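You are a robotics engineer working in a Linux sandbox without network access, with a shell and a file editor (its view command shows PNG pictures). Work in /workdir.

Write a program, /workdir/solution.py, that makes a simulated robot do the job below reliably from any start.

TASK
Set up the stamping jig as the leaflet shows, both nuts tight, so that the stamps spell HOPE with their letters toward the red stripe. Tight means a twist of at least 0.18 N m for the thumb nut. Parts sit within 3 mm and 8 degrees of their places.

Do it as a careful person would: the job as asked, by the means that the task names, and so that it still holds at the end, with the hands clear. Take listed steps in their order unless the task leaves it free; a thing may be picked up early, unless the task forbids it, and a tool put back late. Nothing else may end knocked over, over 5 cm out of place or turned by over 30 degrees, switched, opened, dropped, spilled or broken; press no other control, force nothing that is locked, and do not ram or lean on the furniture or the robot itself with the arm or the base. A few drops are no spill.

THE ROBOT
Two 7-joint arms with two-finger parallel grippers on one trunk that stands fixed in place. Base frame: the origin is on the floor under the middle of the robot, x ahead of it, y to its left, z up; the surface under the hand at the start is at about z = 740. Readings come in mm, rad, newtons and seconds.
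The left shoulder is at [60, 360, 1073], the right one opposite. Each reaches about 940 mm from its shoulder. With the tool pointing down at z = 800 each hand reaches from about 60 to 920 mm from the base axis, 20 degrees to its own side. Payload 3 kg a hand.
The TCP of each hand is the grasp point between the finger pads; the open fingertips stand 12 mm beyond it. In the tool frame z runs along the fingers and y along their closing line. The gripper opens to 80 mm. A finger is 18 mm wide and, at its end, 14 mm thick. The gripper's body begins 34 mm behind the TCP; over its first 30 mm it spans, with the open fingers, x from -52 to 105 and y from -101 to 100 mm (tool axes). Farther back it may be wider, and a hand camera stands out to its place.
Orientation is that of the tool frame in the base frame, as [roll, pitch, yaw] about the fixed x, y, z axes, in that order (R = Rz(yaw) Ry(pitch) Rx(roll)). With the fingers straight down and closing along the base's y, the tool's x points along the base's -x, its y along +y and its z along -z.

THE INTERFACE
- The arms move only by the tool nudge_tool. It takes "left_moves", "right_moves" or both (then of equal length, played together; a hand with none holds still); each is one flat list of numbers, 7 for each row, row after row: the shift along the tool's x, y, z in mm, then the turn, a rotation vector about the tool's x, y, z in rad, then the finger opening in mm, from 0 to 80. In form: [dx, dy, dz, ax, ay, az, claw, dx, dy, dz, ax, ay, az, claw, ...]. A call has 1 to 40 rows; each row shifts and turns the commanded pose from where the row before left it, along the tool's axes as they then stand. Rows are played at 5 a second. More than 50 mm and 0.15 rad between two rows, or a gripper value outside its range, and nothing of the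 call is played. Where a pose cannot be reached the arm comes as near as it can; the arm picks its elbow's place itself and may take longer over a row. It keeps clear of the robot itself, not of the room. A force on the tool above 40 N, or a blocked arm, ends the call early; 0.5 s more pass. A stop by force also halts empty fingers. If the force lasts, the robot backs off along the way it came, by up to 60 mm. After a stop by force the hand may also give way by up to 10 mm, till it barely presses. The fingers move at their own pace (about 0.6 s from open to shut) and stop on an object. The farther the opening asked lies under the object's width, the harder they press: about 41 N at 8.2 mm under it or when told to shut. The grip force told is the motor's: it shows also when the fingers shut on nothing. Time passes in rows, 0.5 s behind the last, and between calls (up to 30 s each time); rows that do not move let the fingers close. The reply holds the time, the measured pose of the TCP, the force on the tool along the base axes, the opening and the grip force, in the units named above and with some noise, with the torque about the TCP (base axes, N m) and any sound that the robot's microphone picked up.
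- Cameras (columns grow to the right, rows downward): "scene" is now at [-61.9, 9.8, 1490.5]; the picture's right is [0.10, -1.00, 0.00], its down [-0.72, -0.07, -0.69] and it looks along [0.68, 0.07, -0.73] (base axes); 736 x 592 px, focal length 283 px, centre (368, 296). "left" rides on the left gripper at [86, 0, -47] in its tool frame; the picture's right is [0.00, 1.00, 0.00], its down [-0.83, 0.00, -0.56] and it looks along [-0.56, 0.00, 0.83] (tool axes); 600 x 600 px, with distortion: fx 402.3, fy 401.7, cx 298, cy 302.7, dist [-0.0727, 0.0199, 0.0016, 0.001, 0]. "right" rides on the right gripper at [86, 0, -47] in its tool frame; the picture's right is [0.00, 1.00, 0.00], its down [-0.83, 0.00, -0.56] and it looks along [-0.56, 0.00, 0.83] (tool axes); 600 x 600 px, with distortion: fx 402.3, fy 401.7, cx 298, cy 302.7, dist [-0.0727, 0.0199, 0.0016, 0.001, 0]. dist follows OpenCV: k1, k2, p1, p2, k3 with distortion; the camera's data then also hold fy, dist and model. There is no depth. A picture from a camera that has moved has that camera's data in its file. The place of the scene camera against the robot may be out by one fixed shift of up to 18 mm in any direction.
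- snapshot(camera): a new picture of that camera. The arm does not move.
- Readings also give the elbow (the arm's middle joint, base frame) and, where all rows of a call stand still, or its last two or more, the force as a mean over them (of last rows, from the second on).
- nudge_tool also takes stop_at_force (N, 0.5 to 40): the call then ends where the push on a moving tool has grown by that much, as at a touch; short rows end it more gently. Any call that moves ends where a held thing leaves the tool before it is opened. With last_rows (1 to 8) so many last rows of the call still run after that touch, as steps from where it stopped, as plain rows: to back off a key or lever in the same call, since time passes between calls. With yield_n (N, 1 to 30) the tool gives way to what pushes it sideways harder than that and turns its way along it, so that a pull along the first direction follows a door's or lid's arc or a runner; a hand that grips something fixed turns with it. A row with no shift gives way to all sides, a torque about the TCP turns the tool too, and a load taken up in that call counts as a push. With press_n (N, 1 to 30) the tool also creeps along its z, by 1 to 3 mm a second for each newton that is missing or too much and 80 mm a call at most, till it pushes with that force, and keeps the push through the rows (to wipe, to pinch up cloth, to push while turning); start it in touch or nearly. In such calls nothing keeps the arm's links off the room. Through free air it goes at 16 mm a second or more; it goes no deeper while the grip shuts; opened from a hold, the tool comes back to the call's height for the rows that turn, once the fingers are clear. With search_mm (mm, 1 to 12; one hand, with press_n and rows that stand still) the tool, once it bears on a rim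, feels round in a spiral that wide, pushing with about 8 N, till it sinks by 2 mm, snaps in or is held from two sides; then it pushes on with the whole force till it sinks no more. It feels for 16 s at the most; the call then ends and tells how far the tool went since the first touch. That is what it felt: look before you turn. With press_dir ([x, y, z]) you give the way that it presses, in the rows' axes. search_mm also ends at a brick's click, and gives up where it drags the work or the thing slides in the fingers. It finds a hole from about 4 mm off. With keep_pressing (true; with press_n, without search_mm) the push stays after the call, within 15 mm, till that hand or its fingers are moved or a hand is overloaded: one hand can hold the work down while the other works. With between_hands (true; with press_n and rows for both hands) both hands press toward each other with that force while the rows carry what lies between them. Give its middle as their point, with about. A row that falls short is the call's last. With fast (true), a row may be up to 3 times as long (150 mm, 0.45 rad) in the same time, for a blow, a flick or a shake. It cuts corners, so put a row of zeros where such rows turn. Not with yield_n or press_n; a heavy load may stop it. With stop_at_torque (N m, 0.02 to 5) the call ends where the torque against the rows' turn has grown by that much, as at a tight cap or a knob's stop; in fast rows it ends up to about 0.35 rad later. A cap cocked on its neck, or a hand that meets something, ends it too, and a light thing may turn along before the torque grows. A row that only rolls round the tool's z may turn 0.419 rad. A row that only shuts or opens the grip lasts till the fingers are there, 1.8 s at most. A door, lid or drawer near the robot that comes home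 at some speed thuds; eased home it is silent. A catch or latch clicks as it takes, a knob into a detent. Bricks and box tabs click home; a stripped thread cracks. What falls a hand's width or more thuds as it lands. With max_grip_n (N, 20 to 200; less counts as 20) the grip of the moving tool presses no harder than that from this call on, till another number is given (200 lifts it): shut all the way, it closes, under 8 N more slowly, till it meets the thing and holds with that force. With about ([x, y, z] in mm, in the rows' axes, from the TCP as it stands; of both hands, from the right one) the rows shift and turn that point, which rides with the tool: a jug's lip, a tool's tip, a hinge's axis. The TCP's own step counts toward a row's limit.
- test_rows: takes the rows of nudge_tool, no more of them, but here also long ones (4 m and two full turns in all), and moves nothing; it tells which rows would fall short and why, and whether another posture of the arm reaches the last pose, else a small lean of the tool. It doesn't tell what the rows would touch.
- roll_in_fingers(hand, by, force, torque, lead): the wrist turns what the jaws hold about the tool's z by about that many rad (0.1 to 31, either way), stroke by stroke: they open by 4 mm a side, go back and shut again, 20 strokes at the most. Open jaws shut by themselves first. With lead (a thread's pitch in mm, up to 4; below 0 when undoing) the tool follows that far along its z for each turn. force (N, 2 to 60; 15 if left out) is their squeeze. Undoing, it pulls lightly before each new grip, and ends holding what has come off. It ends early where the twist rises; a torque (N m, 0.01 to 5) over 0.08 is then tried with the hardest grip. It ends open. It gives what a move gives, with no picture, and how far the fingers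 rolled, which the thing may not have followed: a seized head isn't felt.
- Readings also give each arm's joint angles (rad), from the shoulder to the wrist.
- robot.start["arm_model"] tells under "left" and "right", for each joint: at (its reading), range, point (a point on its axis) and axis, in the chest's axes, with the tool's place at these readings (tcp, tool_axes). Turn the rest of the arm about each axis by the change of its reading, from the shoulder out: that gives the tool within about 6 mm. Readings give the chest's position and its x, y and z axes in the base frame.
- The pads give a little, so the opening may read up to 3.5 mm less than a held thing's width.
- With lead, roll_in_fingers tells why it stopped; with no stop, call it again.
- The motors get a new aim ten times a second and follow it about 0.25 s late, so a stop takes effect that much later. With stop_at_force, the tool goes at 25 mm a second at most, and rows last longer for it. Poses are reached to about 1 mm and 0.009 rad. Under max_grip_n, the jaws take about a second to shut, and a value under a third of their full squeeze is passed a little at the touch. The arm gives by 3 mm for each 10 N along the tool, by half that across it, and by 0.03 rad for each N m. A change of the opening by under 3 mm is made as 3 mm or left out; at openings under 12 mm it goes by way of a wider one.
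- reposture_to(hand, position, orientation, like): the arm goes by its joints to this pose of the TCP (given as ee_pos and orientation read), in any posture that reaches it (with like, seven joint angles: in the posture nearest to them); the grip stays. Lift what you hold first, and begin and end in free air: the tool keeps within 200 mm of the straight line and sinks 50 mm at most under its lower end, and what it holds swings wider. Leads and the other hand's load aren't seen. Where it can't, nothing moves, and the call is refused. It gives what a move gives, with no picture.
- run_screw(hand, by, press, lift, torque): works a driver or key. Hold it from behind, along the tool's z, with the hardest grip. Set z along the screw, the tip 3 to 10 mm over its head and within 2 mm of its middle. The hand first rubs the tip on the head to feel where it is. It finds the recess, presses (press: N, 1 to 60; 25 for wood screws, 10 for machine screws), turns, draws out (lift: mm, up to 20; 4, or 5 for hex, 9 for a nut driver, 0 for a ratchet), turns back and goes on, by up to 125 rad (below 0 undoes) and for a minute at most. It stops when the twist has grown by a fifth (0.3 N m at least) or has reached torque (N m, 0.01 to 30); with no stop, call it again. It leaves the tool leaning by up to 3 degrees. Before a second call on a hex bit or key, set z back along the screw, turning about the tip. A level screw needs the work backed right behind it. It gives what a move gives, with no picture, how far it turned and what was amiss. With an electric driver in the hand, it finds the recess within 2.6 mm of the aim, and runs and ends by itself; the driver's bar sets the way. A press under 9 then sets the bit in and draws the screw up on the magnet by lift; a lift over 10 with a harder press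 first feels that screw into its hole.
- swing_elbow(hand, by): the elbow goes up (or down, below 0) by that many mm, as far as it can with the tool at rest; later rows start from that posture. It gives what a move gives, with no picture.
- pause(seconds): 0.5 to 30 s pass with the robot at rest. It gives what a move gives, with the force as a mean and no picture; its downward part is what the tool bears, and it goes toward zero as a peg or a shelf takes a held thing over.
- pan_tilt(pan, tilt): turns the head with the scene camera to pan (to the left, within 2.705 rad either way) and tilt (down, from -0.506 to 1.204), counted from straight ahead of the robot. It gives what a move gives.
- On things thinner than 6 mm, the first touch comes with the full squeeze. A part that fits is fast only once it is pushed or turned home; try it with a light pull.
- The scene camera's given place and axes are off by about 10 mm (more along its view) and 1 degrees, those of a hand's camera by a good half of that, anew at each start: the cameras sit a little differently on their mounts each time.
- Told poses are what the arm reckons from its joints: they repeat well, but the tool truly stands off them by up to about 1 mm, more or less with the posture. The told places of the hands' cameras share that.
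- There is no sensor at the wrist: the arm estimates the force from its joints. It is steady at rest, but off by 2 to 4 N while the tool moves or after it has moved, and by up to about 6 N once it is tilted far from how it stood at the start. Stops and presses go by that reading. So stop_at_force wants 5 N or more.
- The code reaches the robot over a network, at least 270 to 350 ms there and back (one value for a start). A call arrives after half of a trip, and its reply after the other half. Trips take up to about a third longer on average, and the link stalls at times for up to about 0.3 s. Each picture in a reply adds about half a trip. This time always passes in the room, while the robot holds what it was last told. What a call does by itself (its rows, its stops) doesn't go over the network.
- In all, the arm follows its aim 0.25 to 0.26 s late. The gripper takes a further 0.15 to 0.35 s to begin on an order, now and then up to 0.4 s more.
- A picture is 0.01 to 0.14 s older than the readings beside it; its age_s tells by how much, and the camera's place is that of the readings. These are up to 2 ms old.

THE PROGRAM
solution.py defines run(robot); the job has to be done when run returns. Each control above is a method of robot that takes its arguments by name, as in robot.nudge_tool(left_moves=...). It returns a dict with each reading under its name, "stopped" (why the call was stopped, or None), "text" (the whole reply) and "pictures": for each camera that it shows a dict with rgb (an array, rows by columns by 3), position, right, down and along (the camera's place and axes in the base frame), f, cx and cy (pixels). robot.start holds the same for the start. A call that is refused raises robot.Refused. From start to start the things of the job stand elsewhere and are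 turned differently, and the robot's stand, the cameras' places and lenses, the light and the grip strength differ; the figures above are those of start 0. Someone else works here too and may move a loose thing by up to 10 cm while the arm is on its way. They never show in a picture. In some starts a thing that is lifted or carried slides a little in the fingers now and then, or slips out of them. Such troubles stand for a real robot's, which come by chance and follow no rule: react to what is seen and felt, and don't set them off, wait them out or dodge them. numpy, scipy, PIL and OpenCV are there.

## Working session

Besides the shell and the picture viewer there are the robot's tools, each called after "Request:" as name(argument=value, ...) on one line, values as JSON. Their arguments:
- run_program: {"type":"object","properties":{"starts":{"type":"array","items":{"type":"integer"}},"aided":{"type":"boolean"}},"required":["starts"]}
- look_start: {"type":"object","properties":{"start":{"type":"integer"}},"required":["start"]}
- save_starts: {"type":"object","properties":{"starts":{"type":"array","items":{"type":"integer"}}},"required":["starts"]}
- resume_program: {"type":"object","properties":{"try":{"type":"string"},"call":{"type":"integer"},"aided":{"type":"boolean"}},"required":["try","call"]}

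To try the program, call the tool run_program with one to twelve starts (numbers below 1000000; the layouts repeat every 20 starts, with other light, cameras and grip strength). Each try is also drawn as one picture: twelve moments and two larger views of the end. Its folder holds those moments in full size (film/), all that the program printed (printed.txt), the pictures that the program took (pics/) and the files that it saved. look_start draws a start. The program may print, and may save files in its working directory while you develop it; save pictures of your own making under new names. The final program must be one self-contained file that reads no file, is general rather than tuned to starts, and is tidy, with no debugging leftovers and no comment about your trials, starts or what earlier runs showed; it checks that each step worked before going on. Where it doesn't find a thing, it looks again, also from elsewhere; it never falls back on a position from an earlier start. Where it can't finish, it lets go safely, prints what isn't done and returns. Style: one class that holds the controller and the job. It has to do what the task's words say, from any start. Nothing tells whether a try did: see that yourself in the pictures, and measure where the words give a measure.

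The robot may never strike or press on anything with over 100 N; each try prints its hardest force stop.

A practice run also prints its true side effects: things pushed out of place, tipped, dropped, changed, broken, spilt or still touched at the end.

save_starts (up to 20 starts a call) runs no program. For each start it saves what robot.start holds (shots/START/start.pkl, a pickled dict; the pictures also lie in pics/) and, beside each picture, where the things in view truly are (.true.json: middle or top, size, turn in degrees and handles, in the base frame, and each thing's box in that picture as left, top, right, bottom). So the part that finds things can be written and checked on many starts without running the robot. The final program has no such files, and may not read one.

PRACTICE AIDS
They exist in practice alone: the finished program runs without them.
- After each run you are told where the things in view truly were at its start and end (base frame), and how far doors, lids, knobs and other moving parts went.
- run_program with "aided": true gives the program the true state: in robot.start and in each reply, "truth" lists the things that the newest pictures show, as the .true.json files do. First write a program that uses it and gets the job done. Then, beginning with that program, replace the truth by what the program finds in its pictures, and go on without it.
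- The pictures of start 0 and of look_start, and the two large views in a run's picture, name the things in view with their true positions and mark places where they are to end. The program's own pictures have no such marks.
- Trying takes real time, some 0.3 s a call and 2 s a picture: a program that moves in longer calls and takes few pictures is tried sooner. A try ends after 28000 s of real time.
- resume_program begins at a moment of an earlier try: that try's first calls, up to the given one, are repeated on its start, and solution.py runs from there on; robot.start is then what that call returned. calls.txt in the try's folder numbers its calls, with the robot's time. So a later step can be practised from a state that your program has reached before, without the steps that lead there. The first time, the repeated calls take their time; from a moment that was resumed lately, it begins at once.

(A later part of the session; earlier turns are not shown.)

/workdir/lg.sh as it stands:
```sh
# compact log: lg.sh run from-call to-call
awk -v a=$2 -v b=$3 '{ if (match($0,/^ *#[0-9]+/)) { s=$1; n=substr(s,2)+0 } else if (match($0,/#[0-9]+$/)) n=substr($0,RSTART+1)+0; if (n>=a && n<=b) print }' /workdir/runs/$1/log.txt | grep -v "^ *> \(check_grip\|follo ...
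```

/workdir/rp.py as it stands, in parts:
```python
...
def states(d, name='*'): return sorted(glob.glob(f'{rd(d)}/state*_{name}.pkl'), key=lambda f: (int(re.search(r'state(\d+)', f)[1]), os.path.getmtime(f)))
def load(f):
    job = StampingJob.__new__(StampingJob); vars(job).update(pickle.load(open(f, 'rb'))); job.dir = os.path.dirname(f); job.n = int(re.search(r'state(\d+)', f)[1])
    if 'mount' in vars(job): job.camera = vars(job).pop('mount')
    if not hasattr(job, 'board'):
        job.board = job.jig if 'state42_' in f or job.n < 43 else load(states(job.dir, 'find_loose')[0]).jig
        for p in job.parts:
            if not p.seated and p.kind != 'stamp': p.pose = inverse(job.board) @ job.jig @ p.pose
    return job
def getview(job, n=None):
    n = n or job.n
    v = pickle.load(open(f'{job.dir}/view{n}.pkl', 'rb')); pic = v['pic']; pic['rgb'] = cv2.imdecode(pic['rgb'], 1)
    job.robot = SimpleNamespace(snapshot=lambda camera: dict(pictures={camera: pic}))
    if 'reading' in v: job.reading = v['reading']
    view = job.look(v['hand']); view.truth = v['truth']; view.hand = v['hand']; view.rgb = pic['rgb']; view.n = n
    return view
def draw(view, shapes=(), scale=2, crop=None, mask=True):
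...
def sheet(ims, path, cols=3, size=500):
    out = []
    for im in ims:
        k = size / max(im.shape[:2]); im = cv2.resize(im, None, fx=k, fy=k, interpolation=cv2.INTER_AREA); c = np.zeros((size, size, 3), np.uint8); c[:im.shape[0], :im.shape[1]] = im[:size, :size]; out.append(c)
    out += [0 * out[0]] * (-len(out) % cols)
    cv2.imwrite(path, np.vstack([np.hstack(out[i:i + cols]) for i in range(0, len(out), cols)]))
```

Request:
run_program(starts=[41,42,43,45,46,47,48,49,54,55,57,58], aided=true)

```text
start 41: the program ran to its end; ended at 1981 s after 625 calls; force stops 0; side effects: none; picture: runs/023_start41/film.png
truly, at the start (base frame, mm): brass name plate middle [562.0, 240.0, 760.0], turned -90.0 degrees; stamp guide middle [632.0, 240.0, 759.0], turned -90.0 degrees; blue letter stamp middle [652.0, -155.0, 785.0], turned -90.0 degrees; yellow letter stamp middle [652.0, -75.0, 785.0], turned -90.0 degrees; green letter stamp middle [652.0, -195.0, 785.0], turned -90.0 degrees; orange letter stamp middle [652.0, -115.0, 785.0], turned -90.0 degrees; thumb nut middle [696.0, -147.0, 756.0], turned 71.0 degrees; thumb nut middle [599.0, -166.0, 756.0], turned 28.0 degrees; stamping jig middle [587.0, 50.0, 777.0], turned -90.0 degrees; brown job board middle [617.0, 50.0, 755.0], turned -90.0 degrees; stamping jig leaflet middle [862.0, 45.0, 873.0], turned -89.0 degrees
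truly, at the end (base frame, mm): brass name plate middle [589.0, 49.0, 778.0], turned -90.0 degrees; stamp guide middle [589.0, 49.0, 788.0], turned -90.0 degrees; blue letter stamp middle [590.0, 79.0, 814.0], turned -90.0 degrees; yellow letter stamp middle [590.0, 59.0, 814.0], turned -90.0 degrees; green letter stamp middle [589.0, 39.0, 814.0], turned -90.0 degrees; orange letter stamp middle [539.0, -14.0, 755.0], turned -156.0 degrees; thumb nut middle [589.0, 110.0, 805.0], turned 166.0 degrees; thumb nut middle [588.0, -10.0, 805.0], turned -26.0 degrees; pendant box middle [472.0, -560.0, 749.0], turned -86.0 degrees; teal mailer left inner wall middle [382.0, -586.0, 741.0], turned to -0.0 degrees (shut 90.0, open 0.0); wax tin middle [562.0, -560.0, 748.0], turned -90.0 degrees; teal mailer left wall top middle [382.0, -615.0, 741.0], turned to -0.0 degrees (shut 90.0, open 0.0); teal mailer left outer wall middle [382.0, -645.0, 741.0], turned to -0.0 degrees (shut 90.0, open 0.0); teal mailer left back ear middle [459.0, -653.0, 741.0], turned to 0.0 degrees (shut 90.0, open 0.0); teal mailer left front ear middle [305.0, -653.0, 741.0], turned to -0.0 degrees (shut 90.0, open 0.0); teal mailer left lid wing middle [537.0, -664.0, 741.0], turned to 0.0 degrees (shut 90.0, open 0.0)
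truly, parts that move: teal mailer left inner wall turns from 90 (shut) to 0 (open) degrees: -0 at the start, -0 to -0 on the way, -0 at the end; teal mailer left wall top turns from 90 (shut) to 0 (open) degrees: -0 at the start, -0 to -0 on the way, -0 at the end; teal mailer left outer wall turns from 90 (shut) to 0 (open) degrees: -0 at the start, -0 to -0 on the way, -0 at the end; teal mailer left back ear turns from 90 (shut) to 0 (open) degrees: 0 at the start, 0 to 0 on the way, 0 at the end; teal mailer left front ear turns from 90 (shut) to 0 (open) degrees: -0 at the start, -0 to -0 on the way, -0 at the end; teal mailer left lid wing turns from 90 (shut) to 0 (open) degrees: 0 at the start, 0 to 0 on the way, 0 at the end
the stamp slipped out of the fingers
the stamp slipped out of the fingers
the stamp slipped out of the fingers
the stamp was missed by the fingers
the stamp cannot be reached
the stamp is not where it was
the stamp was missed by the fingers
the stamp E is not in sight
the stamp cannot be reached
the stamp cannot be reached
the stamp cannot be reached
the stamp cannot be reached
Not done: set the stamps, check the word

start 42: the program ran to its end; ended at 828 s after 269 calls; force stops 0; side effects: none; picture: runs/023_start42/film.png
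truly, at the start (base frame, mm): brass name plate middle [612.0, 290.0, 760.0], turned -90.0 degrees; stamp guide middle [682.0, 290.0, 759.0], turned -90.0 degrees; blue letter stamp middle [702.0, -105.0, 785.0], turned -90.0 degrees; yellow letter stamp middle [702.0, -25.0, 785.0], turned -90.0 degrees; green letter stamp middle [702.0, -145.0, 785.0], turned -90.0 degrees; orange letter stamp middle [702.0, -65.0, 785.0], turned -90.0 degrees; thumb nut middle [627.0, -64.0, 756.0], turned -116.0 degrees; thumb nut middle [569.0, -41.0, 756.0], turned -123.0 degrees; stamping jig middle [637.0, 100.0, 777.0], turned -90.0 degrees; brown job board middle [667.0, 100.0, 755.0], turned -90.0 degrees; stamping jig leaflet middle [919.0, 198.0, 873.0], turned -97.0 degrees
truly, at the end (base frame, mm): brass name plate middle [636.0, 100.0, 778.0], turned -90.0 degrees; stamp guide middle [636.0, 100.0, 788.0], turned -90.0 degrees; blue letter stamp middle [636.0, 131.0, 814.0], turned -90.0 degrees; yellow letter stamp middle [636.0, 110.0, 814.0], turned -90.0 degrees; green letter stamp middle [636.0, 90.0, 814.0], turned -90.0 degrees; orange letter stamp middle [636.0, 70.0, 814.0], turned -90.0 degrees; thumb nut middle [636.0, 160.0, 805.0], turned -54.0 degrees; thumb nut middle [636.0, 40.0, 805.0], turned -132.0 degrees; pendant box middle [522.0, -510.0, 749.0], turned -86.0 degrees; teal mailer left inner wall middle [432.0, -536.0, 741.0], turned to -0.0 degrees (shut 90.0, open 0.0); teal mailer left wall top middle [432.0, -565.0, 741.0], turned to -0.0 degrees (shut 90.0, open 0.0); teal mailer left outer wall middle [432.0, -595.0, 741.0], turned to -0.0 degrees (shut 90.0, open 0.0); teal mailer left front ear middle [356.0, -603.0, 741.0],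 turned to -0.0 degrees (shut 90.0, open 0.0); wax tin middle [612.0, -510.0, 748.0], turned -90.0 degrees; teal mailer left back ear middle [509.0, -603.0, 741.0], turned to 0.0 degrees (shut 90.0, open 0.0); teal mailer left lid wing middle [587.0, -614.0, 741.0], turned to 0.0 degrees (shut 90.0, open 0.0)
truly, parts that move: teal mailer left inner wall turns from 90 (shut) to 0 (open) degrees: -0 at the start, -0 to -0 on the way, -0 at the end; teal mailer left wall top turns from 90 (shut) to 0 (open) degrees: -0 at the start, -0 to -0 on the way, -0 at the end; teal mailer left outer wall turns from 90 (shut) to 0 (open) degrees: -0 at the start, -0 to -0 on the way, -0 at the end; teal mailer left front ear turns from 90 (shut) to 0 (open) degrees: -0 at the start, -0 to -0 on the way, -0 at the end; teal mailer left back ear turns from 90 (shut) to 0 (open) degrees: 0 at the start, 0 to 0 on the way, 0 at the end; teal mailer left lid wing turns from 90 (shut) to 0 (open) degrees: 0 at the start, 0 to 0 on the way, 0 at the end
The jig is set up and spells HOPE.

start 43: the program ran to its end; ended at 690 s after 222 calls; force stops 0; side effects: none; picture: runs/023_start43/film.png
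truly, at the start (base frame, mm): brass name plate middle [612.0, 240.0, 760.0], turned -90.0 degrees; stamp guide middle [682.0, 240.0, 759.0], turned -90.0 degrees; blue letter stamp middle [702.0, -155.0, 785.0], turned -90.0 degrees; yellow letter stamp middle [702.0, -75.0, 785.0], turned -90.0 degrees; green letter stamp middle [702.0, -195.0, 785.0], turned -90.0 degrees; orange letter stamp middle [702.0, -115.0, 785.0], turned -90.0 degrees; thumb nut middle [560.0, 175.0, 756.0], turned -107.0 degrees; thumb nut middle [595.0, -137.0, 756.0], turned -144.0 degrees; stamping jig middle [637.0, 50.0, 777.0], turned -90.0 degrees; brown job board middle [667.0, 50.0, 755.0], turned -90.0 degrees
truly, at the end (base frame, mm): brass name plate middle [637.0, 49.0, 778.0], turned -90.0 degrees; stamp guide middle [756.0, 182.0, 759.0], turned -94.0 degrees; blue letter stamp middle [702.0, -155.0, 785.0], turned -90.0 degrees; yellow letter stamp middle [702.0, -75.0, 785.0], turned -90.0 degrees; green letter stamp middle [702.0, -195.0, 785.0], turned -90.0 degrees; orange letter stamp middle [702.0, -115.0, 785.0], turned -90.0 degrees; thumb nut middle [560.0, 175.0, 756.0], turned -107.0 degrees; thumb nut middle [595.0, -137.0, 756.0], turned -144.0 degrees; pendant box middle [522.0, -560.0, 749.0], turned -86.0 degrees; teal mailer left inner wall middle [432.0, -586.0, 741.0], turned to -0.0 degrees (shut 90.0, open 0.0); teal mailer left wall top middle [432.0, -615.0, 741.0], turned to -0.0 degrees (shut 90.0, open 0.0); wax tin middle [612.0, -560.0, 748.0], turned -90.0 degrees; teal mailer left outer wall middle [432.0, -645.0, 741.0], turned to -0.0 degrees (shut 90.0, open 0.0); teal mailer left front ear middle [356.0, -653.0, 741.0], turned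 to -0.0 degrees (shut 90.0, open 0.0); teal mailer left back ear middle [509.0, -653.0, 741.0], turned to 0.0 degrees (shut 90.0, open 0.0); teal mailer left lid wing middle [587.0, -664.0, 741.0], turned to 0.0 degrees (shut 90.0, open 0.0)
truly, parts that move: teal mailer left inner wall turns from 90 (shut) to 0 (open) degrees: -0 at the start, -0 to -0 on the way, -0 at the end; teal mailer left wall top turns from 90 (shut) to 0 (open) degrees: -0 at the start, -0 to -0 on the way, -0 at the end; teal mailer left outer wall turns from 90 (shut) to 0 (open) degrees: -0 at the start, -0 to -0 on the way, -0 at the end; teal mailer left front ear turns from 90 (shut) to 0 (open) degrees: -0 at the start, -0 to -0 on the way, -0 at the end; teal mailer left back ear turns from 90 (shut) to 0 (open) degrees: 0 at the start, 0 to 0 on the way, 0 at the end; teal mailer left lid wing turns from 90 (shut) to 0 (open) degrees: 0 at the start, 0 to 0 on the way, 0 at the end
the guide is not where it was
the guide cannot be reached
the guide cannot be reached
the guide cannot be reached
the guide cannot be reached
the guide cannot be reached
the guide cannot be reached
the guide cannot be reached
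the guide cannot be reached
the guide cannot be reached
the guide cannot be reached
the guide cannot be reached
Not done: set the guide on the plate, screw on a nut, set the stamps, check the word

start 45: the program ran to its end; ended at 850 s after 261 calls; force stops 0; side effects: none; picture: runs/023_start45/film.png
truly, at the start (base frame, mm): brass name plate middle [612.0, 290.0, 760.0], turned -90.0 degrees; stamp guide middle [682.0, 290.0, 759.0], turned -90.0 degrees; blue letter stamp middle [702.0, -105.0, 785.0], turned -90.0 degrees; yellow letter stamp middle [702.0, -25.0, 785.0], turned -90.0 degrees; green letter stamp middle [702.0, -145.0, 785.0], turned -90.0 degrees; orange letter stamp middle [702.0, -65.0, 785.0], turned -90.0 degrees; thumb nut middle [743.0, -173.0, 756.0], turned -131.0 degrees; thumb nut middle [621.0, -146.0, 756.0], turned -132.0 degrees; stamping jig middle [637.0, 100.0, 777.0], turned -90.0 degrees; brown job board middle [667.0, 100.0, 755.0], turned -90.0 degrees; pendant box middle [522.0, -510.0, 749.0], turned -86.0 degrees
truly, at the end (base frame, mm): brass name plate middle [639.0, 101.0, 778.0], turned -89.0 degrees; stamp guide middle [639.0, 100.0, 788.0], turned -89.0 degrees; blue letter stamp middle [639.0, 130.0, 814.0], turned -89.0 degrees; yellow letter stamp middle [639.0, 111.0, 814.0], turned -89.0 degrees; green letter stamp middle [640.0, 90.0, 814.0], turned -89.0 degrees; orange letter stamp middle [639.0, 71.0, 814.0], turned -90.0 degrees; thumb nut middle [640.0, 41.0, 805.0], turned -41.0 degrees; thumb nut middle [637.0, 161.0, 805.0], turned -111.0 degrees; pendant box middle [522.0, -510.0, 749.0], turned -86.0 degrees; teal mailer left inner wall middle [432.0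, -536.0, 741.0], turned to -0.0 degrees (shut 90.0, open 0.0); teal mailer left wall top middle [432.0, -565.0, 741.0], turned to -0.0 degrees (shut 90.0, open 0.0); teal mailer left outer wall middle [432.0, -595.0, 741.0], turned to -0.0 degrees (shut 90.0, open 0.0); wax tin middle [612.0, -510.0, 748.0], turned -90.0 degrees; teal mailer left front ear middle [356.0, -603.0, 741.0], turned to -0.0 degrees (shut 90.0, open 0.0); teal mailer left back ear middle [509.0, -603.0, 741.0], turned to 0.0 degrees (shut 90.0, open 0.0); teal mailer left lid wing middle [587.0, -614.0, 741.0], turned to 0.0 degrees (shut 90.0, open 0.0)
truly, parts that move: teal mailer left inner wall turns from 90 (shut) to 0 (open) degrees: -0 at the start, -0 to -0 on the way, -0 at the end; teal mailer left wall top turns from 90 (shut) to 0 (open) degrees: -0 at the start, -0 to -0 on the way, -0 at the end; teal mailer left outer wall turns from 90 (shut) to 0 (open) degrees: -0 at the start, -0 to -0 on the way, -0 at the end; teal mailer left front ear turns from 90 (shut) to 0 (open) degrees: -0 at the start, -0 to -0 on the way, -0 at the end; teal mailer left back ear turns from 90 (shut) to 0 (open) degrees: 0 at the start, 0 to 0 on the way, 0 at the end; teal mailer left lid wing turns from 90 (shut) to 0 (open) degrees: 0 at the start, 0 to 0 on the way, 0 at the end
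The jig is set up and spells HOPE.

start 46: the program ran to its end; ended at 987 s after 297 calls; force stops 0; side effects: none; picture: runs/023_start46/film.png
truly, at the start (base frame, mm): brass name plate middle [612.0, 240.0, 760.0], turned -90.0 degrees; stamp guide middle [682.0, 240.0, 759.0], turned -90.0 degrees; blue letter stamp middle [702.0, -155.0, 785.0], turned -90.0 degrees; yellow letter stamp middle [702.0, -75.0, 785.0], turned -90.0 degrees; green letter stamp middle [702.0, -195.0, 785.0], turned -90.0 degrees; orange letter stamp middle [702.0, -115.0, 785.0], turned -90.0 degrees; thumb nut middle [569.0, 133.0, 756.0], turned -175.0 degrees; thumb nut middle [642.0, -224.0, 756.0], turned -127.0 degrees; stamping jig middle [637.0, 50.0, 777.0], turned -90.0 degrees; brown job board middle [667.0, 50.0, 755.0], turned -90.0 degrees; stamping jig leaflet middle [912.0, 170.0, 873.0], turned -84.0 degrees
truly, at the end (base frame, mm): stamp guide middle [637.0, 50.0, 788.0], turned -91.0 degrees; blue letter stamp middle [637.0, 80.0, 814.0], turned -91.0 degrees; yellow letter stamp middle [637.0, 60.0, 814.0], turned -91.0 degrees; green letter stamp middle [637.0, 40.0, 814.0], turned -91.0 degrees; orange letter stamp middle [637.0, 20.0, 814.0], turned -91.0 degrees; thumb nut middle [637.0, 110.0, 805.0], turned -111.0 degrees; thumb nut middle [636.0, -10.0, 805.0], turned 142.0 degrees; pendant box middle [522.0, -560.0, 749.0], turned -86.0 degrees; teal mailer left inner wall middle [432.0, -586.0, 741.0], turned to -0.0 degrees (shut 90.0, open 0.0); teal mailer left wall top middle [432.0, -615.0, 741.0], turned to -0.0 degrees (shut 90.0, open 0.0); wax tin middle [612.0, -560.0, 748.0], turned -90.0 degrees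; teal mailer left outer wall middle [432.0, -645.0, 741.0], turned to -0.0 degrees (shut 90.0, open 0.0); teal mailer left front ear middle [355.0, -653.0, 741.0], turned to -0.0 degrees (shut 90.0, open 0.0); teal mailer left back ear middle [509.0, -653.0, 741.0], turned to 0.0 degrees (shut 90.0, open 0.0); teal mailer left lid wing middle [587.0, -664.0, 741.0], turned to 0.0 degrees (shut 90.0, open 0.0)
truly, parts that move: teal mailer left inner wall turns from 90 (shut) to 0 (open) degrees: -0 at the start, -0 to -0 on the way, -0 at the end; teal mailer left wall top turns from 90 (shut) to 0 (open) degrees: -0 at the start, -0 to -0 on the way, -0 at the end; teal mailer left outer wall turns from 90 (shut) to 0 (open) degrees: -0 at the start, -0 to -0 on the way, -0 at the end; teal mailer left front ear turns from 90 (shut) to 0 (open) degrees: -0 at the start, -0 to -0 on the way, -0 at the end; teal mailer left back ear turns from 90 (shut) to 0 (open) degrees: 0 at the start, 0 to 0 on the way, 0 at the end; teal mailer left lid wing turns from 90 (shut) to 0 (open) degrees: 0 at the start, 0 to 0 on the way, 0 at the end
the nut is not where it was
The jig is set up and spells HOPE.

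start 47: the program ran to its end; ended at 1243 s after 317 calls; force stops 0; side effects: none; picture: runs/023_start47/film.png
truly, at the start (base frame, mm): brass name plate middle [562.0, 240.0, 760.0], turned -90.0 degrees; stamp guide middle [632.0, 240.0, 759.0], turned -90.0 degrees; blue letter stamp middle [652.0, -155.0, 785.0], turned -90.0 degrees; yellow letter stamp middle [652.0, -75.0, 785.0], turned -90.0 degrees; green letter stamp middle [652.0, -195.0, 785.0], turned -90.0 degrees; orange letter stamp middle [652.0, -115.0, 785.0], turned -90.0 degrees; thumb nut middle [528.0, -107.0, 756.0], turned 142.0 degrees; thumb nut middle [611.0, -189.0, 756.0], turned -32.0 degrees; stamping jig middle [587.0, 50.0, 777.0], turned -90.0 degrees; brown job board middle [617.0, 50.0, 755.0], turned -90.0 degrees; stamping jig leaflet middle [880.0, 119.0, 873.0], turned -81.0 degrees; wax tin middle [562.0, -560.0, 748.0], turned -90.0 degrees; pendant box middle [472.0, -560.0, 749.0], turned -86.0 degrees
truly, at the end (base frame, mm): brass name plate middle [587.0, 50.0, 778.0], turned -90.0 degrees; stamp guide middle [586.0, 50.0, 788.0], turned -90.0 degrees; blue letter stamp middle [586.0, 80.0, 814.0], turned -90.0 degrees; yellow letter stamp middle [586.0, 60.0, 814.0], turned -90.0 degrees; green letter stamp middle [586.0, 40.0, 814.0], turned -90.0 degrees; orange letter stamp middle [586.0, 20.0, 814.0], turned -91.0 degrees; thumb nut middle [586.0, -10.0, 805.0], turned 103.0 degrees; thumb nut middle [586.0, 110.0, 805.0], turned -150.0 degrees; pendant box middle [472.0, -560.0, 749.0], turned -86.0 degrees; teal mailer left inner wall middle [382.0, -586.0, 741.0], turned to -0.0 degrees (shut 90.0, open 0.0); wax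 tin middle [562.0, -560.0, 748.0], turned -90.0 degrees; teal mailer left wall top middle [382.0, -615.0, 741.0], turned to -0.0 degrees (shut 90.0, open 0.0); teal mailer left outer wall middle [382.0, -645.0, 741.0], turned to -0.0 degrees (shut 90.0, open 0.0); teal mailer left back ear middle [459.0, -653.0, 741.0], turned to 0.0 degrees (shut 90.0, open 0.0); teal mailer left front ear middle [305.0, -653.0, 741.0], turned to -0.0 degrees (shut 90.0, open 0.0); teal mailer left lid wing middle [537.0, -664.0, 741.0], turned to 0.0 degrees (shut 90.0, open 0.0)
truly, parts that move: teal mailer left inner wall turns from 90 (shut) to 0 (open) degrees: -0 at the start, -0 to -0 on the way, -0 at the end; teal mailer left wall top turns from 90 (shut) to 0 (open) degrees: -0 at the start, -0 to -0 on the way, -0 at the end; teal mailer left outer wall turns from 90 (shut) to 0 (open) degrees: -0 at the start, -0 to -0 on the way, -0 at the end; teal mailer left back ear turns from 90 (shut) to 0 (open) degrees: 0 at the start, 0 to 0 on the way, 0 at the end; teal mailer left front ear turns from 90 (shut) to 0 (open) degrees: -0 at the start, -0 to -0 on the way, -0 at the end; teal mailer left lid wing turns from 90 (shut) to 0 (open) degrees: 0 at the start, 0 to 0 on the way, 0 at the end
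the guide is not where it was
The jig is set up and spells HOPE.

start 48: the program ran to its end; ended at 1047 s after 303 calls; force stops 0; side effects: none; picture: runs/023_start48/film.png
truly, at the start (base frame, mm): brass name plate middle [712.0, 240.0, 760.0], turned -90.0 degrees; stamp guide middle [782.0, 240.0, 759.0], turned -90.0 degrees; blue letter stamp middle [802.0, -155.0, 785.0], turned -90.0 degrees; yellow letter stamp middle [802.0, -75.0, 785.0], turned -90.0 degrees; green letter stamp middle [802.0, -195.0, 785.0], turned -90.0 degrees; orange letter stamp middle [802.0, -115.0, 785.0], turned -90.0 degrees; thumb nut middle [887.0, -139.0, 749.0], turned -21.0 degrees; thumb nut middle [665.0, 16.0, 756.0], turned -23.0 degrees; stamping jig middle [737.0, 50.0, 777.0], turned -90.0 degrees; brown job board middle [767.0, 50.0, 755.0], turned -90.0 degrees
truly, at the end (base frame, mm): stamp guide middle [736.0, 50.0, 788.0], turned -90.0 degrees; blue letter stamp middle [736.0, 80.0, 814.0], turned -91.0 degrees; yellow letter stamp middle [736.0, 60.0, 814.0], turned -90.0 degrees; green letter stamp middle [736.0, 40.0, 814.0], turned -90.0 degrees; orange letter stamp middle [736.0, 21.0, 814.0], turned -91.0 degrees; thumb nut middle [736.0, 110.0, 805.0], turned 39.0 degrees; thumb nut middle [735.0, -10.0, 805.0], turned 18.0 degrees; teal mailer left inner wall middle [532.0, -586.0, 741.0], turned to -0.0 degrees (shut 90.0, open 0.0); teal mailer left wall top middle [532.0, -615.0, 741.0], turned to -0.0 degrees (shut 90.0, open 0.0); pendant box middle [622.0, -560.0, 749.0], turned -86.0 degrees; teal mailer left front ear middle [456.0, -653.0, 741.0], turned to -0.0 degrees (shut 90.0, open 0.0); teal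 mailer left outer wall middle [532.0, -645.0, 741.0], turned to -0.0 degrees (shut 90.0, open 0.0); teal mailer left back ear middle [609.0, -653.0, 741.0], turned to 0.0 degrees (shut 90.0, open 0.0); wax tin middle [712.0, -560.0, 748.0], turned -90.0 degrees
truly, parts that move: teal mailer left inner wall turns from 90 (shut) to 0 (open) degrees: -0 at the start, -0 to -0 on the way, -0 at the end; teal mailer left wall top turns from 90 (shut) to 0 (open) degrees: -0 at the start, -0 to -0 on the way, -0 at the end; teal mailer left front ear turns from 90 (shut) to 0 (open) degrees: -0 at the start, -0 to -0 on the way, -0 at the end; teal mailer left outer wall turns from 90 (shut) to 0 (open) degrees: -0 at the start, -0 to -0 on the way, -0 at the end; teal mailer left back ear turns from 90 (shut) to 0 (open) degrees: 0 at the start, 0 to 0 on the way, 0 at the end
The jig is set up and spells HOPE.

start 49: the program ran to its end; ended at 1043 s after 303 calls; force stops 0; side effects: none; picture: runs/023_start49/film.png
truly, at the start (base frame, mm): brass name plate middle [662.0, 190.0, 760.0], turned -90.0 degrees; stamp guide middle [732.0, 190.0, 759.0], turned -90.0 degrees; blue letter stamp middle [752.0, -205.0, 785.0], turned -90.0 degrees; yellow letter stamp middle [752.0, -125.0, 785.0], turned -90.0 degrees; green letter stamp middle [752.0, -245.0, 785.0], turned -90.0 degrees; orange letter stamp middle [752.0, -165.0, 785.0], turned -90.0 degrees; thumb nut middle [619.0, 150.0, 756.0], turned 153.0 degrees; thumb nut middle [824.0, -192.0, 756.0], turned -160.0 degrees; pendant box middle [572.0, -610.0, 749.0], turned -86.0 degrees; stamping jig middle [687.0, 0.0, 777.0], turned -90.0 degrees; wax tin middle [662.0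, -610.0, 748.0], turned -90.0 degrees; teal mailer left inner wall middle [482.0, -636.0, 741.0], turned to -0.0 degrees (shut 90.0, open 0.0); brown job board middle [717.0, 0.0, 755.0], turned -90.0 degrees
truly, at the end (base frame, mm): brass name plate middle [687.0, 0.0, 778.0], turned -90.0 degrees; stamp guide middle [686.0, 1.0, 788.0], turned -90.0 degrees; blue letter stamp middle [686.0, 31.0, 814.0], turned -90.0 degrees; yellow letter stamp middle [686.0, 11.0, 814.0], turned -90.0 degrees; green letter stamp middle [686.0, -9.0, 814.0], turned -90.0 degrees; orange letter stamp middle [686.0, -29.0, 814.0], turned -90.0 degrees; thumb nut middle [686.0, -60.0, 805.0], turned 90.0 degrees; thumb nut middle [686.0, 60.0, 805.0], turned -145.0 degrees; teal mailer left inner wall middle [482.0, -636.0, 741.0], turned to -0.0 degrees (shut 90.0, open 0.0); pendant box middle [572.0, -610.0, 749.0], turned -86.0 degrees; teal mailer left wall top middle [482.0, -665.0, 741.0], turned to -0.0 degrees (shut 90.0, open 0.0); teal mailer left outer wall middle [482.0, -695.0, 741.0], turned to -0.0 degrees (shut 90.0, open 0.0); teal mailer left front ear middle [406.0, -703.0, 741.0], turned to -0.0 degrees (shut 90.0, open 0.0); wax tin middle [662.0, -610.0, 748.0], turned -90.0 degrees; teal mailer left back ear middle [559.0, -703.0, 741.0], turned to 0.0 degrees (shut 90.0, open 0.0)
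truly, parts that move: teal mailer left inner wall turns from 90 (shut) to 0 (open) degrees: -0 at the start, -0 to -0 on the way, -0 at the end; teal mailer left wall top turns from 90 (shut) to 0 (open) degrees: -0 at the start, -0 to -0 on the way, -0 at the end; teal mailer left outer wall turns from 90 (shut) to 0 (open) degrees: -0 at the start, -0 to -0 on the way, -0 at the end; teal mailer left front ear turns from 90 (shut) to 0 (open) degrees: -0 at the start, -0 to -0 on the way, -0 at the end; teal mailer left back ear turns from 90 (shut) to 0 (open) degrees: 0 at the start, 0 to 0 on the way, 0 at the end
the plate slipped out of the fingers
The jig is set up and spells HOPE.

start 54: the program ran to its end; ended at 1304 s after 323 calls; force stops 0; side effects: none; picture: runs/023_start54/film.png
truly, at the start (base frame, mm): brass name plate middle [562.0, 290.0, 760.0], turned -90.0 degrees; stamp guide middle [632.0, 290.0, 759.0], turned -90.0 degrees; blue letter stamp middle [652.0, -105.0, 785.0], turned -90.0 degrees; yellow letter stamp middle [652.0, -25.0, 785.0], turned -90.0 degrees; green letter stamp middle [652.0, -145.0, 785.0], turned -90.0 degrees; orange letter stamp middle [652.0, -65.0, 785.0], turned -90.0 degrees; thumb nut middle [584.0, -95.0, 756.0], turned -94.0 degrees; thumb nut middle [537.0, -190.0, 749.0], turned -38.0 degrees; stamping jig middle [587.0, 100.0, 777.0], turned -90.0 degrees; brown job board middle [617.0, 100.0, 755.0], turned -90.0 degrees; wax tin middle [562.0, -510.0, 748.0], turned -90.0 degrees; pendant box middle [472.0, -510.0, 749.0], turned -86.0 degrees; stamping jig leaflet middle [903.0, 91.0, 873.0], turned -94.0 degrees
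truly, at the end (base frame, mm): brass name plate middle [588.0, 99.0, 778.0], turned -90.0 degrees; stamp guide middle [589.0, 100.0, 788.0], turned -90.0 degrees; blue letter stamp middle [589.0, 130.0, 814.0], turned -90.0 degrees; yellow letter stamp middle [589.0, 110.0, 814.0], turned -90.0 degrees; green letter stamp middle [589.0, 90.0, 814.0], turned -90.0 degrees; orange letter stamp middle [589.0, 70.0, 814.0], turned -90.0 degrees; thumb nut middle [589.0, 39.0, 805.0], turned -19.0 degrees; thumb nut middle [589.0, 159.0, 805.0], turned -39.0 degrees; pendant box middle [472.0, -510.0, 749.0], turned -86.0 degrees; teal mailer left inner wall middle [382.0, -536.0, 741.0], turned to -0.0 degrees (shut 90.0, open 0.0); wax tin middle [562.0, -510.0, 748.0], turned -90.0 degrees; teal mailer left wall top middle [382.0, -565.0, 741.0], turned to -0.0 degrees (shut 90.0, open 0.0); teal mailer left outer wall middle [382.0, -595.0, 741.0], turned to -0.0 degrees (shut 90.0, open 0.0); teal mailer left back ear middle [459.0, -603.0, 741.0], turned to 0.0 degrees (shut 90.0, open 0.0); teal mailer left front ear middle [306.0, -603.0, 741.0], turned to -0.0 degrees (shut 90.0, open 0.0); teal mailer left lid wing middle [537.0, -614.0, 741.0], turned to 0.0 degrees (shut 90.0, open 0.0)
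truly, parts that move: teal mailer left inner wall turns from 90 (shut) to 0 (open) degrees: -0 at the start, -0 to -0 on the way, -0 at the end; teal mailer left wall top turns from 90 (shut) to 0 (open) degrees: -0 at the start, -0 to -0 on the way, -0 at the end; teal mailer left outer wall turns from 90 (shut) to 0 (open) degrees: -0 at the start, -0 to -0 on the way, -0 at the end; teal mailer left back ear turns from 90 (shut) to 0 (open) degrees: 0 at the start, 0 to 0 on the way, 0 at the end; teal mailer left front ear turns from 90 (shut) to 0 (open) degrees: -0 at the start, -0 to -0 on the way, -0 at the end; teal mailer left lid wing turns from 90 (shut) to 0 (open) degrees: 0 at the start, 0 to 0 on the way, 0 at the end
The jig is set up and spells HOPE.

start 55: the program ran to its end; ended at 1066 s after 374 calls; force stops 0; side effects: none; picture: runs/023_start55/film.png
truly, at the start (base frame, mm): brass name plate middle [562.0, 290.0, 760.0], turned -90.0 degrees; stamp guide middle [632.0, 290.0, 759.0], turned -90.0 degrees; blue letter stamp middle [652.0, -105.0, 785.0], turned -90.0 degrees; yellow letter stamp middle [652.0, -25.0, 785.0], turned -90.0 degrees; green letter stamp middle [652.0, -145.0, 785.0], turned -90.0 degrees; orange letter stamp middle [652.0, -65.0, 785.0], turned -90.0 degrees; thumb nut middle [497.0, 80.0, 749.0], turned 6.0 degrees; thumb nut middle [611.0, -123.0, 756.0], turned -19.0 degrees; stamping jig middle [587.0, 100.0, 777.0], turned -90.0 degrees; brown job board middle [617.0, 100.0, 755.0], turned -90.0 degrees; stamping jig leaflet middle [865.0, 44.0, 873.0], turned -94.0 degrees; wax tin middle [562.0, -510.0, 748.0], turned -90.0 degrees
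truly, at the end (base frame, mm): brass name plate middle [585.0, 100.0, 778.0], turned -89.0 degrees; stamp guide middle [585.0, 99.0, 788.0], turned -89.0 degrees; blue letter stamp middle [584.0, 129.0, 814.0], turned -89.0 degrees; yellow letter stamp middle [585.0, 109.0, 814.0], turned -89.0 degrees; green letter stamp middle [585.0, 90.0, 814.0], turned -89.0 degrees; orange letter stamp middle [586.0, 70.0, 814.0], turned -89.0 degrees; thumb nut middle [584.0, 160.0, 805.0], turned 4.0 degrees; thumb nut middle [586.0, 40.0, 805.0], turned -111.0 degrees; pendant box middle [472.0, -510.0, 749.0], turned -86.0 degrees; teal mailer left inner wall middle [382.0, -536.0, 741.0], turned to -0.0 degrees (shut 90.0, open 0.0); wax tin middle [562.0, -510.0, 748.0], turned -90.0 degrees; teal mailer left wall top middle [382.0, -565.0, 741.0], turned to -0.0 degrees (shut 90.0, open 0.0); teal mailer left outer wall middle [382.0, -595.0, 741.0], turned to -0.0 degrees (shut 90.0, open 0.0); teal mailer left back ear middle [459.0, -603.0, 741.0], turned to 0.0 degrees (shut 90.0, open 0.0); teal mailer left front ear middle [306.0, -603.0, 741.0], turned to -0.0 degrees (shut 90.0, open 0.0); teal mailer left lid wing middle [537.0, -614.0, 741.0], turned to 0.0 degrees (shut 90.0, open 0.0)
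truly, parts that move: teal mailer left inner wall turns from 90 (shut) to 0 (open) degrees: -0 at the start, -0 to -0 on the way, -0 at the end; teal mailer left wall top turns from 90 (shut) to 0 (open) degrees: -0 at the start, -0 to -0 on the way, -0 at the end; teal mailer left outer wall turns from 90 (shut) to 0 (open) degrees: -0 at the start, -0 to -0 on the way, -0 at the end; teal mailer left back ear turns from 90 (shut) to 0 (open) degrees: 0 at the start, 0 to 0 on the way, 0 at the end; teal mailer left front ear turns from 90 (shut) to 0 (open) degrees: -0 at the start, -0 to -0 on the way, -0 at the end; teal mailer left lid wing turns from 90 (shut) to 0 (open) degrees: 0 at the start, 0 to 0 on the way, 0 at the end
The jig is set up and spells HOPE.

start 57: the program ran to its end; ended at 949 s after 299 calls; force stops 0; side effects: none; picture: runs/023_start57/film.png
truly, at the start (base frame, mm): brass name plate middle [562.0, 140.0, 760.0], turned -90.0 degrees; stamp guide middle [632.0, 140.0, 759.0], turned -90.0 degrees; blue letter stamp middle [652.0, -255.0, 785.0], turned -90.0 degrees; yellow letter stamp middle [652.0, -175.0, 785.0], turned -90.0 degrees; green letter stamp middle [652.0, -295.0, 785.0], turned -90.0 degrees; orange letter stamp middle [652.0, -215.0, 785.0], turned -90.0 degrees; thumb nut middle [619.0, -251.0, 756.0], turned 6.0 degrees; thumb nut middle [546.0, -326.0, 756.0], turned 55.0 degrees; stamping jig middle [587.0, -50.0, 777.0], turned -90.0 degrees; brown job board middle [617.0, -50.0, 755.0], turned -90.0 degrees
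truly, at the end (base frame, mm): brass name plate middle [586.0, -51.0, 778.0], turned -90.0 degrees; stamp guide middle [586.0, -51.0, 788.0], turned -90.0 degrees; blue letter stamp middle [586.0, -20.0, 814.0], turned -91.0 degrees; yellow letter stamp middle [586.0, -41.0, 814.0], turned -90.0 degrees; green letter stamp middle [586.0, -60.0, 814.0], turned -90.0 degrees; orange letter stamp middle [586.0, -81.0, 814.0], turned -91.0 degrees; thumb nut middle [586.0, 10.0, 805.0], turned -93.0 degrees; thumb nut middle [585.0, -110.0, 805.0], turned 55.0 degrees; pendant box middle [472.0, -660.0, 749.0], turned -86.0 degrees; teal mailer left inner wall middle [382.0, -686.0, 741.0], turned to -0.0 degrees (shut 90.0, open 0.0); wax tin middle [562.0, -660.0, 748.0], turned -90.0 degrees; teal mailer left wall top middle [382.0, -715.0, 741.0], turned to -0.0 degrees (shut 90.0, open 0.0)
truly, parts that move: teal mailer left inner wall turns from 90 (shut) to 0 (open) degrees: -0 at the start, -0 to -0 on the way, -0 at the end; teal mailer left wall top turns from 90 (shut) to 0 (open) degrees: -0 at the start, -0 to -0 on the way, -0 at the end; teal mailer left back ear turns from 90 (shut) to 0 (open) degrees: 0 at the start, 0 to 0 on the way, 0 at the end; teal mailer left lid wing turns from 90 (shut) to 0 (open) degrees: 0 at the start, 0 to 0 on the way, 0 at the end
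The jig is set up and spells HOPE.

start 58: the program ran to its end; ended at 959 s after 300 calls; force stops 0; side effects: none; picture: runs/023_start58/film.png
truly, at the start (base frame, mm): brass name plate middle [712.0, 140.0, 760.0], turned -90.0 degrees; stamp guide middle [782.0, 140.0, 759.0], turned -90.0 degrees; blue letter stamp middle [802.0, -255.0, 785.0], turned -90.0 degrees; yellow letter stamp middle [802.0, -175.0, 785.0], turned -90.0 degrees; green letter stamp middle [802.0, -295.0, 785.0], turned -90.0 degrees; orange letter stamp middle [802.0, -215.0, 785.0], turned -90.0 degrees; thumb nut middle [663.0, -307.0, 756.0], turned -117.0 degrees; thumb nut middle [868.0, -303.0, 756.0], turned 98.0 degrees; pendant box middle [622.0, -660.0, 749.0], turned -86.0 degrees; teal mailer left inner wall middle [532.0, -686.0, 741.0], turned to -0.0 degrees (shut 90.0, open 0.0)
truly, at the end (base frame, mm): brass name plate middle [737.0, -51.0, 778.0], turned -90.0 degrees; stamp guide middle [736.0, -50.0, 788.0], turned -90.0 degrees; blue letter stamp middle [737.0, -20.0, 814.0], turned -90.0 degrees; yellow letter stamp middle [736.0, -40.0, 814.0], turned -90.0 degrees; green letter stamp middle [736.0, -60.0, 814.0], turned -90.0 degrees; orange letter stamp middle [736.0, -80.0, 814.0], turned -90.0 degrees; thumb nut middle [736.0, -110.0, 805.0], turned -124.0 degrees; thumb nut middle [736.0, 10.0, 805.0], turned 95.0 degrees; teal mailer left inner wall middle [532.0, -686.0, 741.0], turned to -0.0 degrees (shut 90.0, open 0.0); pendant box middle [622.0, -660.0, 749.0], turned -86.0 degrees; teal mailer left wall top middle [532.0, -715.0, 741.0], turned to -0.0 degrees (shut 90.0, open 0.0)
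truly, parts that move: teal mailer left inner wall turns from 90 (shut) to 0 (open) degrees: -0 at the start, -0 to -0 on the way, -0 at the end; teal mailer left wall top turns from 90 (shut) to 0 (open) degrees: -0 at the start, -0 to -0 on the way, -0 at the end; teal mailer left back ear turns from 90 (shut) to 0 (open) degrees: 0 at the start, 0 to 0 on the way, 0 at the end
The jig is set up and spells HOPE.
```

```bash
cd /workdir && python sm.py 023 | cut -c1-420; sh lg.sh 023_start43 55 100 | head -50
```

```text
start41 |pl |gl |nr r19 r19 r6T r4 |nr r19 r19 r10 r15 r4 |sHr |sOr !!#221 stamp slipped |sOr |sPr !!#260 stamp slipped |sPr |sEr !!#304 stamp slipped aside |sEl !!#326 stamp was missed by fingers aside !!#339 stamp cannot be reached aside |sEr !!#360 stamp is not where it was aside |sEr !!#383 stamp was missed by fingers !!#463 stamp E is not in sight aside !!#531 stamp cannot be reached aside !!#543 stamp cannot be
start42 |pl |gl |nr r19 r16T r4 |nr r18 r17T r1T |sHr |sOr |sPr |sEr jig0.77 grip0.64
start43 |pl |gl !!#66 guide is not where it was aside !!#80 guide cannot be reached aside !!#94 guide cannot be reached aside !!#108 guide cannot be reached aside !!#122 guide cannot be reached aside !!#136 guide cannot be reached aside !!#150 guide cannot be reached aside !!#164 guide cannot be reached aside !!#178 guide cannot be reached aside !!#192 guide cannot be reached aside !!#206 guide cannot be reached asid
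start45 |pl |gl |nr r19 r16T r4 |nr r18 r17T r4 |sHr |sOr |sPr |sEr jig0.49 grip0.77
start46 |pl |gl |nr !!#106 nut is not where it was |nr r19 r16T r4 |nr r18 r18 r0T r4 |sHr |sOr |sPr |sEr jig0.80 grip0.67
start47 |pl |gl !!#62 guide is not where it was |gl |nr r19 r17 r16 r16 r4 |nr r19 r18 r16 r14 r4 |sHr |sOr |sPr |sEr jig0.79 grip0.61
start48 |pl |gl |nr r19 r16T r3T aside |nr |nl r18 r17T r0T |sHr |sOr |sPr |sEr jig0.49 grip0.56
start49 |pl !!#49 plate slipped |pl |gl |nr r19 r16T r4 aside |nr |nr r18 r16T r4 |sHr |sOr |sPr |sEr jig0.76 grip0.66
start54 |pl |gl |nr r19 r17 r8 r5 r1T r4 aside |nr |nr r18 r18 r15 r9 r4 |sHr |sOr |sPr |sEr jig0.56 grip0.69
start55 |pl |gl PROBE2#111 |nr r19 r17T r0T aside |nr |nr r19 r16T r3T |sHr |sOr |sPr |sEr PROBE4#367 jig0.90 grip0.77
start57 |pl |gl |nr r19 r16T r4 aside |nr |nr r19 r16T r4 |sHr |sOr |sPr |sEr jig0.74 grip0.78
start58 |pl |gl |nr r19 r16T r4 aside |nr |nr r18 r16T r4 |sHr |sOr |sPr |sEr jig0.87 grip0.65
 < lower_to 2.88 
 < check_grip grip [ 0.16 -0.14 6.57] pitch 0.5 roll 0.0 found 0.83 at <[ 0.3 -0.6 29.4] yaw-180.0 lean0.3> ERR[ 0.3 0.8 -1. ] tilt0 yaw-90.0 
 < follow_jig <[637.3 50.1 748.3]> found 0.93 
 < measure True 0.92 plate<[ 0.1 -0.6 29.5] yaw-180.0> ERR[ 0.4 0.6 -0.9] tilt0 yaw-90.0 
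 < confirm <[637.4 49.6 777.8] yaw-180.0> 
 > mount_bar(guide) #64
 < need (guide<[ 45.1 190.2 20.1] yaw180.0>) 
 < choose_grasp plan[l <[-0. -0. -2.] yaw90.0> o40 m11.5] 
 > pick(guide<[ 45.1 190.2 20.1] yaw180.0>,plan[l <[-0. -0. -2.] yaw90.0> o40 m11.5]) #64
 < measure False 0.01 guide<[ 45.1 190.2 20.1] yaw180.0> ERR[-74.3 58.7 -0.6] tilt0 yaw-94.0 
 ! pick: the guide is not where it was
 ! move: the guide is not where it was
 ! mount_bar: the guide is not where it was
 > mount_bar(guide) #67
 < follow_jig <[637. 50.2 748.3] yaw0.1> found 0.87 
 < follow_jig <[637. 49.9 748.3]> found 0.94 
 > find_loose((view70,view72,view74,view77,view79,view81)) #81
 < find_loose guide<[119.2 131.6 20. ] yaw175.5>1.00 nut<[-77.1 125.1 14. ]>0.84 nut<[ -42.3 -187.1 14.2]>0.93 
 < need (guide<[119.2 131.6 20. ] yaw175.5>) 
 < choose_grasp 
 > move_aside(guide<[119.2 131.6 20. ] yaw175.5>,(.,.),.) #81
 < choose_grasp 
 < move_aside False 
 ! mount_bar: the guide cannot be reached
 > mount_bar(guide) #81
 < follow_jig <[636.8 50.4 748.3]> found 0.91 
 < follow_jig <[637.3 50.2 748.3]> found 0.92 
 > find_loose((view84,view86,view88,view91,view93,view95)) #95
 < find_loose guide<[118.9 131.5 20.6] yaw175.5>1.00 nut<[-77.2 125.1 14.6]>0.85 nut<[ -42.3 -187. 14.1]>0.92 
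 < need (guide<[118.9 131.5 20.6] yaw175.5>) 
 < choose_grasp 
 > move_aside(guide<[118.9 131.5 20.6] yaw175.5>,(.,.),.) #95
 < choose_grasp 
 < move_aside False 
 ! mount_bar: the guide cannot be reached
 > mount_bar(guide) #95
 < follow_jig <[636.9 50.2 748.3]> found 0.89 
```

```bash
cd /workdir && sh lg.sh 023_start41 290 480 | cut -c1-170 | head -90
```

```text
 < follow_jig <[589.4 49.5 748.6] yaw-0.3> found 0.94 
 < measure True 0.88 stampP<[ 0.8 -10.3 101.4] yaw-0.9> ERR[1.1 0.2 0. ] tilt0 yaw-90.0 
 < confirm <[590.1 39.2 850. ] yaw-1.3> 
 > mount_stamp() #292
 < choose_grasp plan[r <[-0. -0. -6.] yaw90.0> o26 m11.5] 
 > pick(stampE<[ 64.7 -165.8 72. ] yaw-0.5>,plan[r <[-0. -0. -6.] yaw90.0> o26 m11.5]) #292
 < measure True 0.85 stampE<[ 65.8 -164.6 72.1] yaw-0.1> ERR[ 0.6 0.3 -0.3] tilt0 yaw-90.0 
 < lower_to -0.71 
 < check_grip grip [-0.75 0.31 -6.51] pitch 0.2 roll -0.0 found 0.87 at <[ 64.6 -163.7 117.4] yaw-0.1 lean0.3> ERR[ 1.2 1.3 -1. ] tilt0 yaw-90.0 
 > insert(<[ 0. -30. 101.3]>) #303
 ! insert: the stamp slipped out of the fingers
 ! move: the stamp slipped out of the fingers
 ! mount_stamp: the stamp slipped out of the fingers
 > mount_stamp() #304
 > find_stamp(E) #304
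 < follow_jig <[588.8 50. 748.6] yaw-0.3> found 1.00 
 < find_stamp stampE<[-75.7 -21.2 5.5] yaw82.1 lean88.8>0.86 
 > mount_stamp() #317
 < choose_grasp 
 > move_aside(stampE<[-75.7 -21.2 5.5] yaw82.1 lean88.8>,(.,.),.) #317
 < choose_grasp plan[l <[ 1.4 12.8 -2.4] yaw-85.0 lean58.9> o18 m7.7] 
 > pick(stampE<[-75.7 -21.2 5.5] yaw82.1 lean88.8>,plan[l <[ 1.4 12.8 -2.4] yaw-85.0 lean58.9> o18 m7.7]) #317
 < measure True 1.00 stampE<[-76.3 -21.9 5.4] yaw117.0 lean89.9> ERR[ 0.1 -0.5 -1.1] tilt90 yaw-178.0 
 < lower_to 0.40 
 ! pick: the stamp was missed by the fingers
 ! move_aside: the stamp was missed by the fingers
 ! mount_stamp: the stamp was missed by the fingers
 > mount_stamp() #326
 > find_stamp(E) #326
 < follow_jig <[589.1 49.6 748.6] yaw-0.2> found 1.00 
 < find_stamp stampE<[-61.3 -30.2 7.3] yaw-94.9 lean89.9>0.89 
 > mount_stamp() #340
 < choose_grasp 
 > move_aside(stampE<[-61.3 -30.2 7.3] yaw-94.9 lean89.9>,(.,.),.) #340
 < choose_grasp 
 < move_aside False 
 ! mount_stamp: the stamp cannot be reached
 > mount_stamp() #340
 > find_stamp(E) #340
 < follow_jig <[589.2 49.9 748.6] yaw-0.2> found 1.00 
 < find_stamp stampE<[-60.3 -46.5 74.5] yaw43.3 lean75.7>0.50 
 > mount_stamp() #358
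 < choose_grasp 
 > move_aside(stampE<[-60.3 -46.5 74.5] yaw43.3 lean75.7>,(.,.),.) #358
 < choose_grasp plan[r <[ 0. 8. -36.] yaw90.0 lean90.0> o26 m11.5] 
 > pick(stampE<[-60.3 -46.5 74.5] yaw43.3 lean75.7>,plan[r <[ 0. 8. -36.] yaw90.0 lean90.0> o26 m11.5]) #358
 < measure False 0.23 stampE<[-60.3 -46.5 74.5] yaw43.3 lean75.7> ERR[-74.7 -3. 0.2] tilt0 yaw-90.0 
 ! pick: the stamp is not where it was
 ! move_aside: the stamp is not where it was
 ! mount_stamp: the stamp is not where it was
 > mount_stamp() #361
 > find_stamp(E) #361
 < follow_jig <[589.1 49.6 748.6] yaw-0.3> found 1.00 
 < find_stamp stampE<[-50.9 -56.4 7.6] yaw55.8 lean87.2>0.64 
 > mount_stamp() #374
 < choose_grasp 
 > move_aside(stampE<[-50.9 -56.4 7.6] yaw55.8 lean87.2>,(.,.),.) #374
 < choose_grasp plan[r <[ -1.4 13.9 -60.2] yaw-79.3 lean88.5> o26 m8.5] 
 > pick(stampE<[-50.9 -56.4 7.6] yaw55.8 lean87.2>,plan[r <[ -1.4 13.9 -60.2] yaw-79.3 lean88.5> o26 m8.5]) #374
 < measure True 0.43 stampE<[-48.4 -63.6 7.7] yaw65.3 lean87.0> ERR[-13.5 33.8 -0.5] tilt90 yaw-156.0 
 < lower_to 0.25 
 ! pick: the stamp was missed by the fingers
 ! move_aside: the stamp was missed by the fingers
 ! mount_stamp: the stamp was missed by the fingers
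 > mount_stamp() #383
 > find_stamp(E) #383
 < follow_jig <[589.1 49.9 748.6] yaw-0.3> found 1.00 
 < follow_jig <[589.1 49.8 748.6] yaw-0.2> found 1.00 
 < follow_jig <[588.2 49.2 748.6] yaw-0.2> found 1.00 
 ! find_stamp: the stamp E is not in sight
 ! mount_stamp: the stamp E is not in sight
 > mount_stamp() #464
 > find_stamp(E) #464
 < follow_jig <[588.8 49.6 748.6] yaw-0.2> found 1.00 
```

```bash
cd /workdir && export OMP_NUM_THREADS=1 OPENBLAS_NUM_THREADS=1 && ls runs/023_start41/view3*.pkl | sed 's/.*view//; s/.pkl//' | tr '\n' ' '; CALLS=1 sh lg.sh 023_start41 317 327 | cut -c1-170; cat > t26.py <<'E'
from rp import *
job=load(states('023_start41','pick')[-3]); print(job.n)
ims=[]
for n in (313,317,320,336,340,378):
    try: v=getview(job,n)
    except FileNotFoundError: print('no',n); continue
    print(n,[ (t['centre'],t['yaw'],t['tilt']) for t in v.truth if 'orange' in t['name']])
    ims.append(draw(v,[],1))
sheet(ims,'v/a.png',3,600)
E
python t26.py
```

```text
3 30 303 307 309 311 313 315 317 32 321 330 332 334 336 338 34 340 342 344 346 348 350 352 354 356 358 36 361 364 366 368 370 372 374 377 38 386 388 390 392 394 396 398  > mount_stamp() #317
 < choose_grasp 
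 > move_aside(stampE<[-75.7 -21.2 5.5] yaw82.1 lean88.8>,(.,.),.) #317
 < choose_grasp plan[l <[ 1.4 12.8 -2.4] yaw-85.0 lean58.9> o18 m7.7] 
 > pick(stampE<[-75.7 -21.2 5.5] yaw82.1 lean88.8>,plan[l <[ 1.4 12.8 -2.4] yaw-85.0 lean58.9> o18 m7.7]) #317
 #318 r r19 p[419.1,-401.0,1032.1] F[-1.1,1.8,1.1] w79.6/0.0 
 #319 l r37 p[510.4,26.2,810.9] F[-0.7,-0.3,1.1] w80.1/0.1 
 #320 l r3 p[510.5,26.4,811.1] F[-0.7,-0.3,1.1] w18.0/0.1 
 < measure True 1.00 stampE<[-76.3 -21.9 5.4] yaw117.0 lean89.9> ERR[ 0.1 -0.5 -1.1] tilt90 yaw-178.0 
 #322 l r3 p[510.2,25.2,787.3] F[0.6,-1.1,0.5] w18.0/0.1 
 #323 l r6 saf p[510.5,24.9,767.1] F[0.5,-1.8,-0.5] w18.3/0.3 
 < lower_to 0.40 
 #324 l r3 p[509.8,25.0,767.0] F[-0.2,-1.1,1.2] w0.0/13.8 
 #325 l r3 p[510.0,24.8,766.7] F[0.3,-1.7,-0.4] w18.0/0.0 
 #326 l r3 p[509.8,25.3,811.8] F[-0.2,-1.2,1.0] w18.0/0.0 
 ! pick: the stamp was missed by the fingers
 ! move_aside: the stamp was missed by the fingers
 ! mount_stamp: the stamp was missed by the fingers
 > mount_stamp() #326
 > find_stamp(E) #326
 #327 l r37 p[419.7,399.8,1032.1] F[1.5,0.1,0.9] w18.0/0.2 
317
313 [([526.0, -4.0, 755.0], -178.0, 90)]
317 [([526.0, -4.0, 755.0], -178.0, 90)]
no 320
336 [([539.0, -14.0, 755.0], -156.0, 90)]
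340 [([539.0, -14.0, 755.0], -156.0, 90)]
no 378
```

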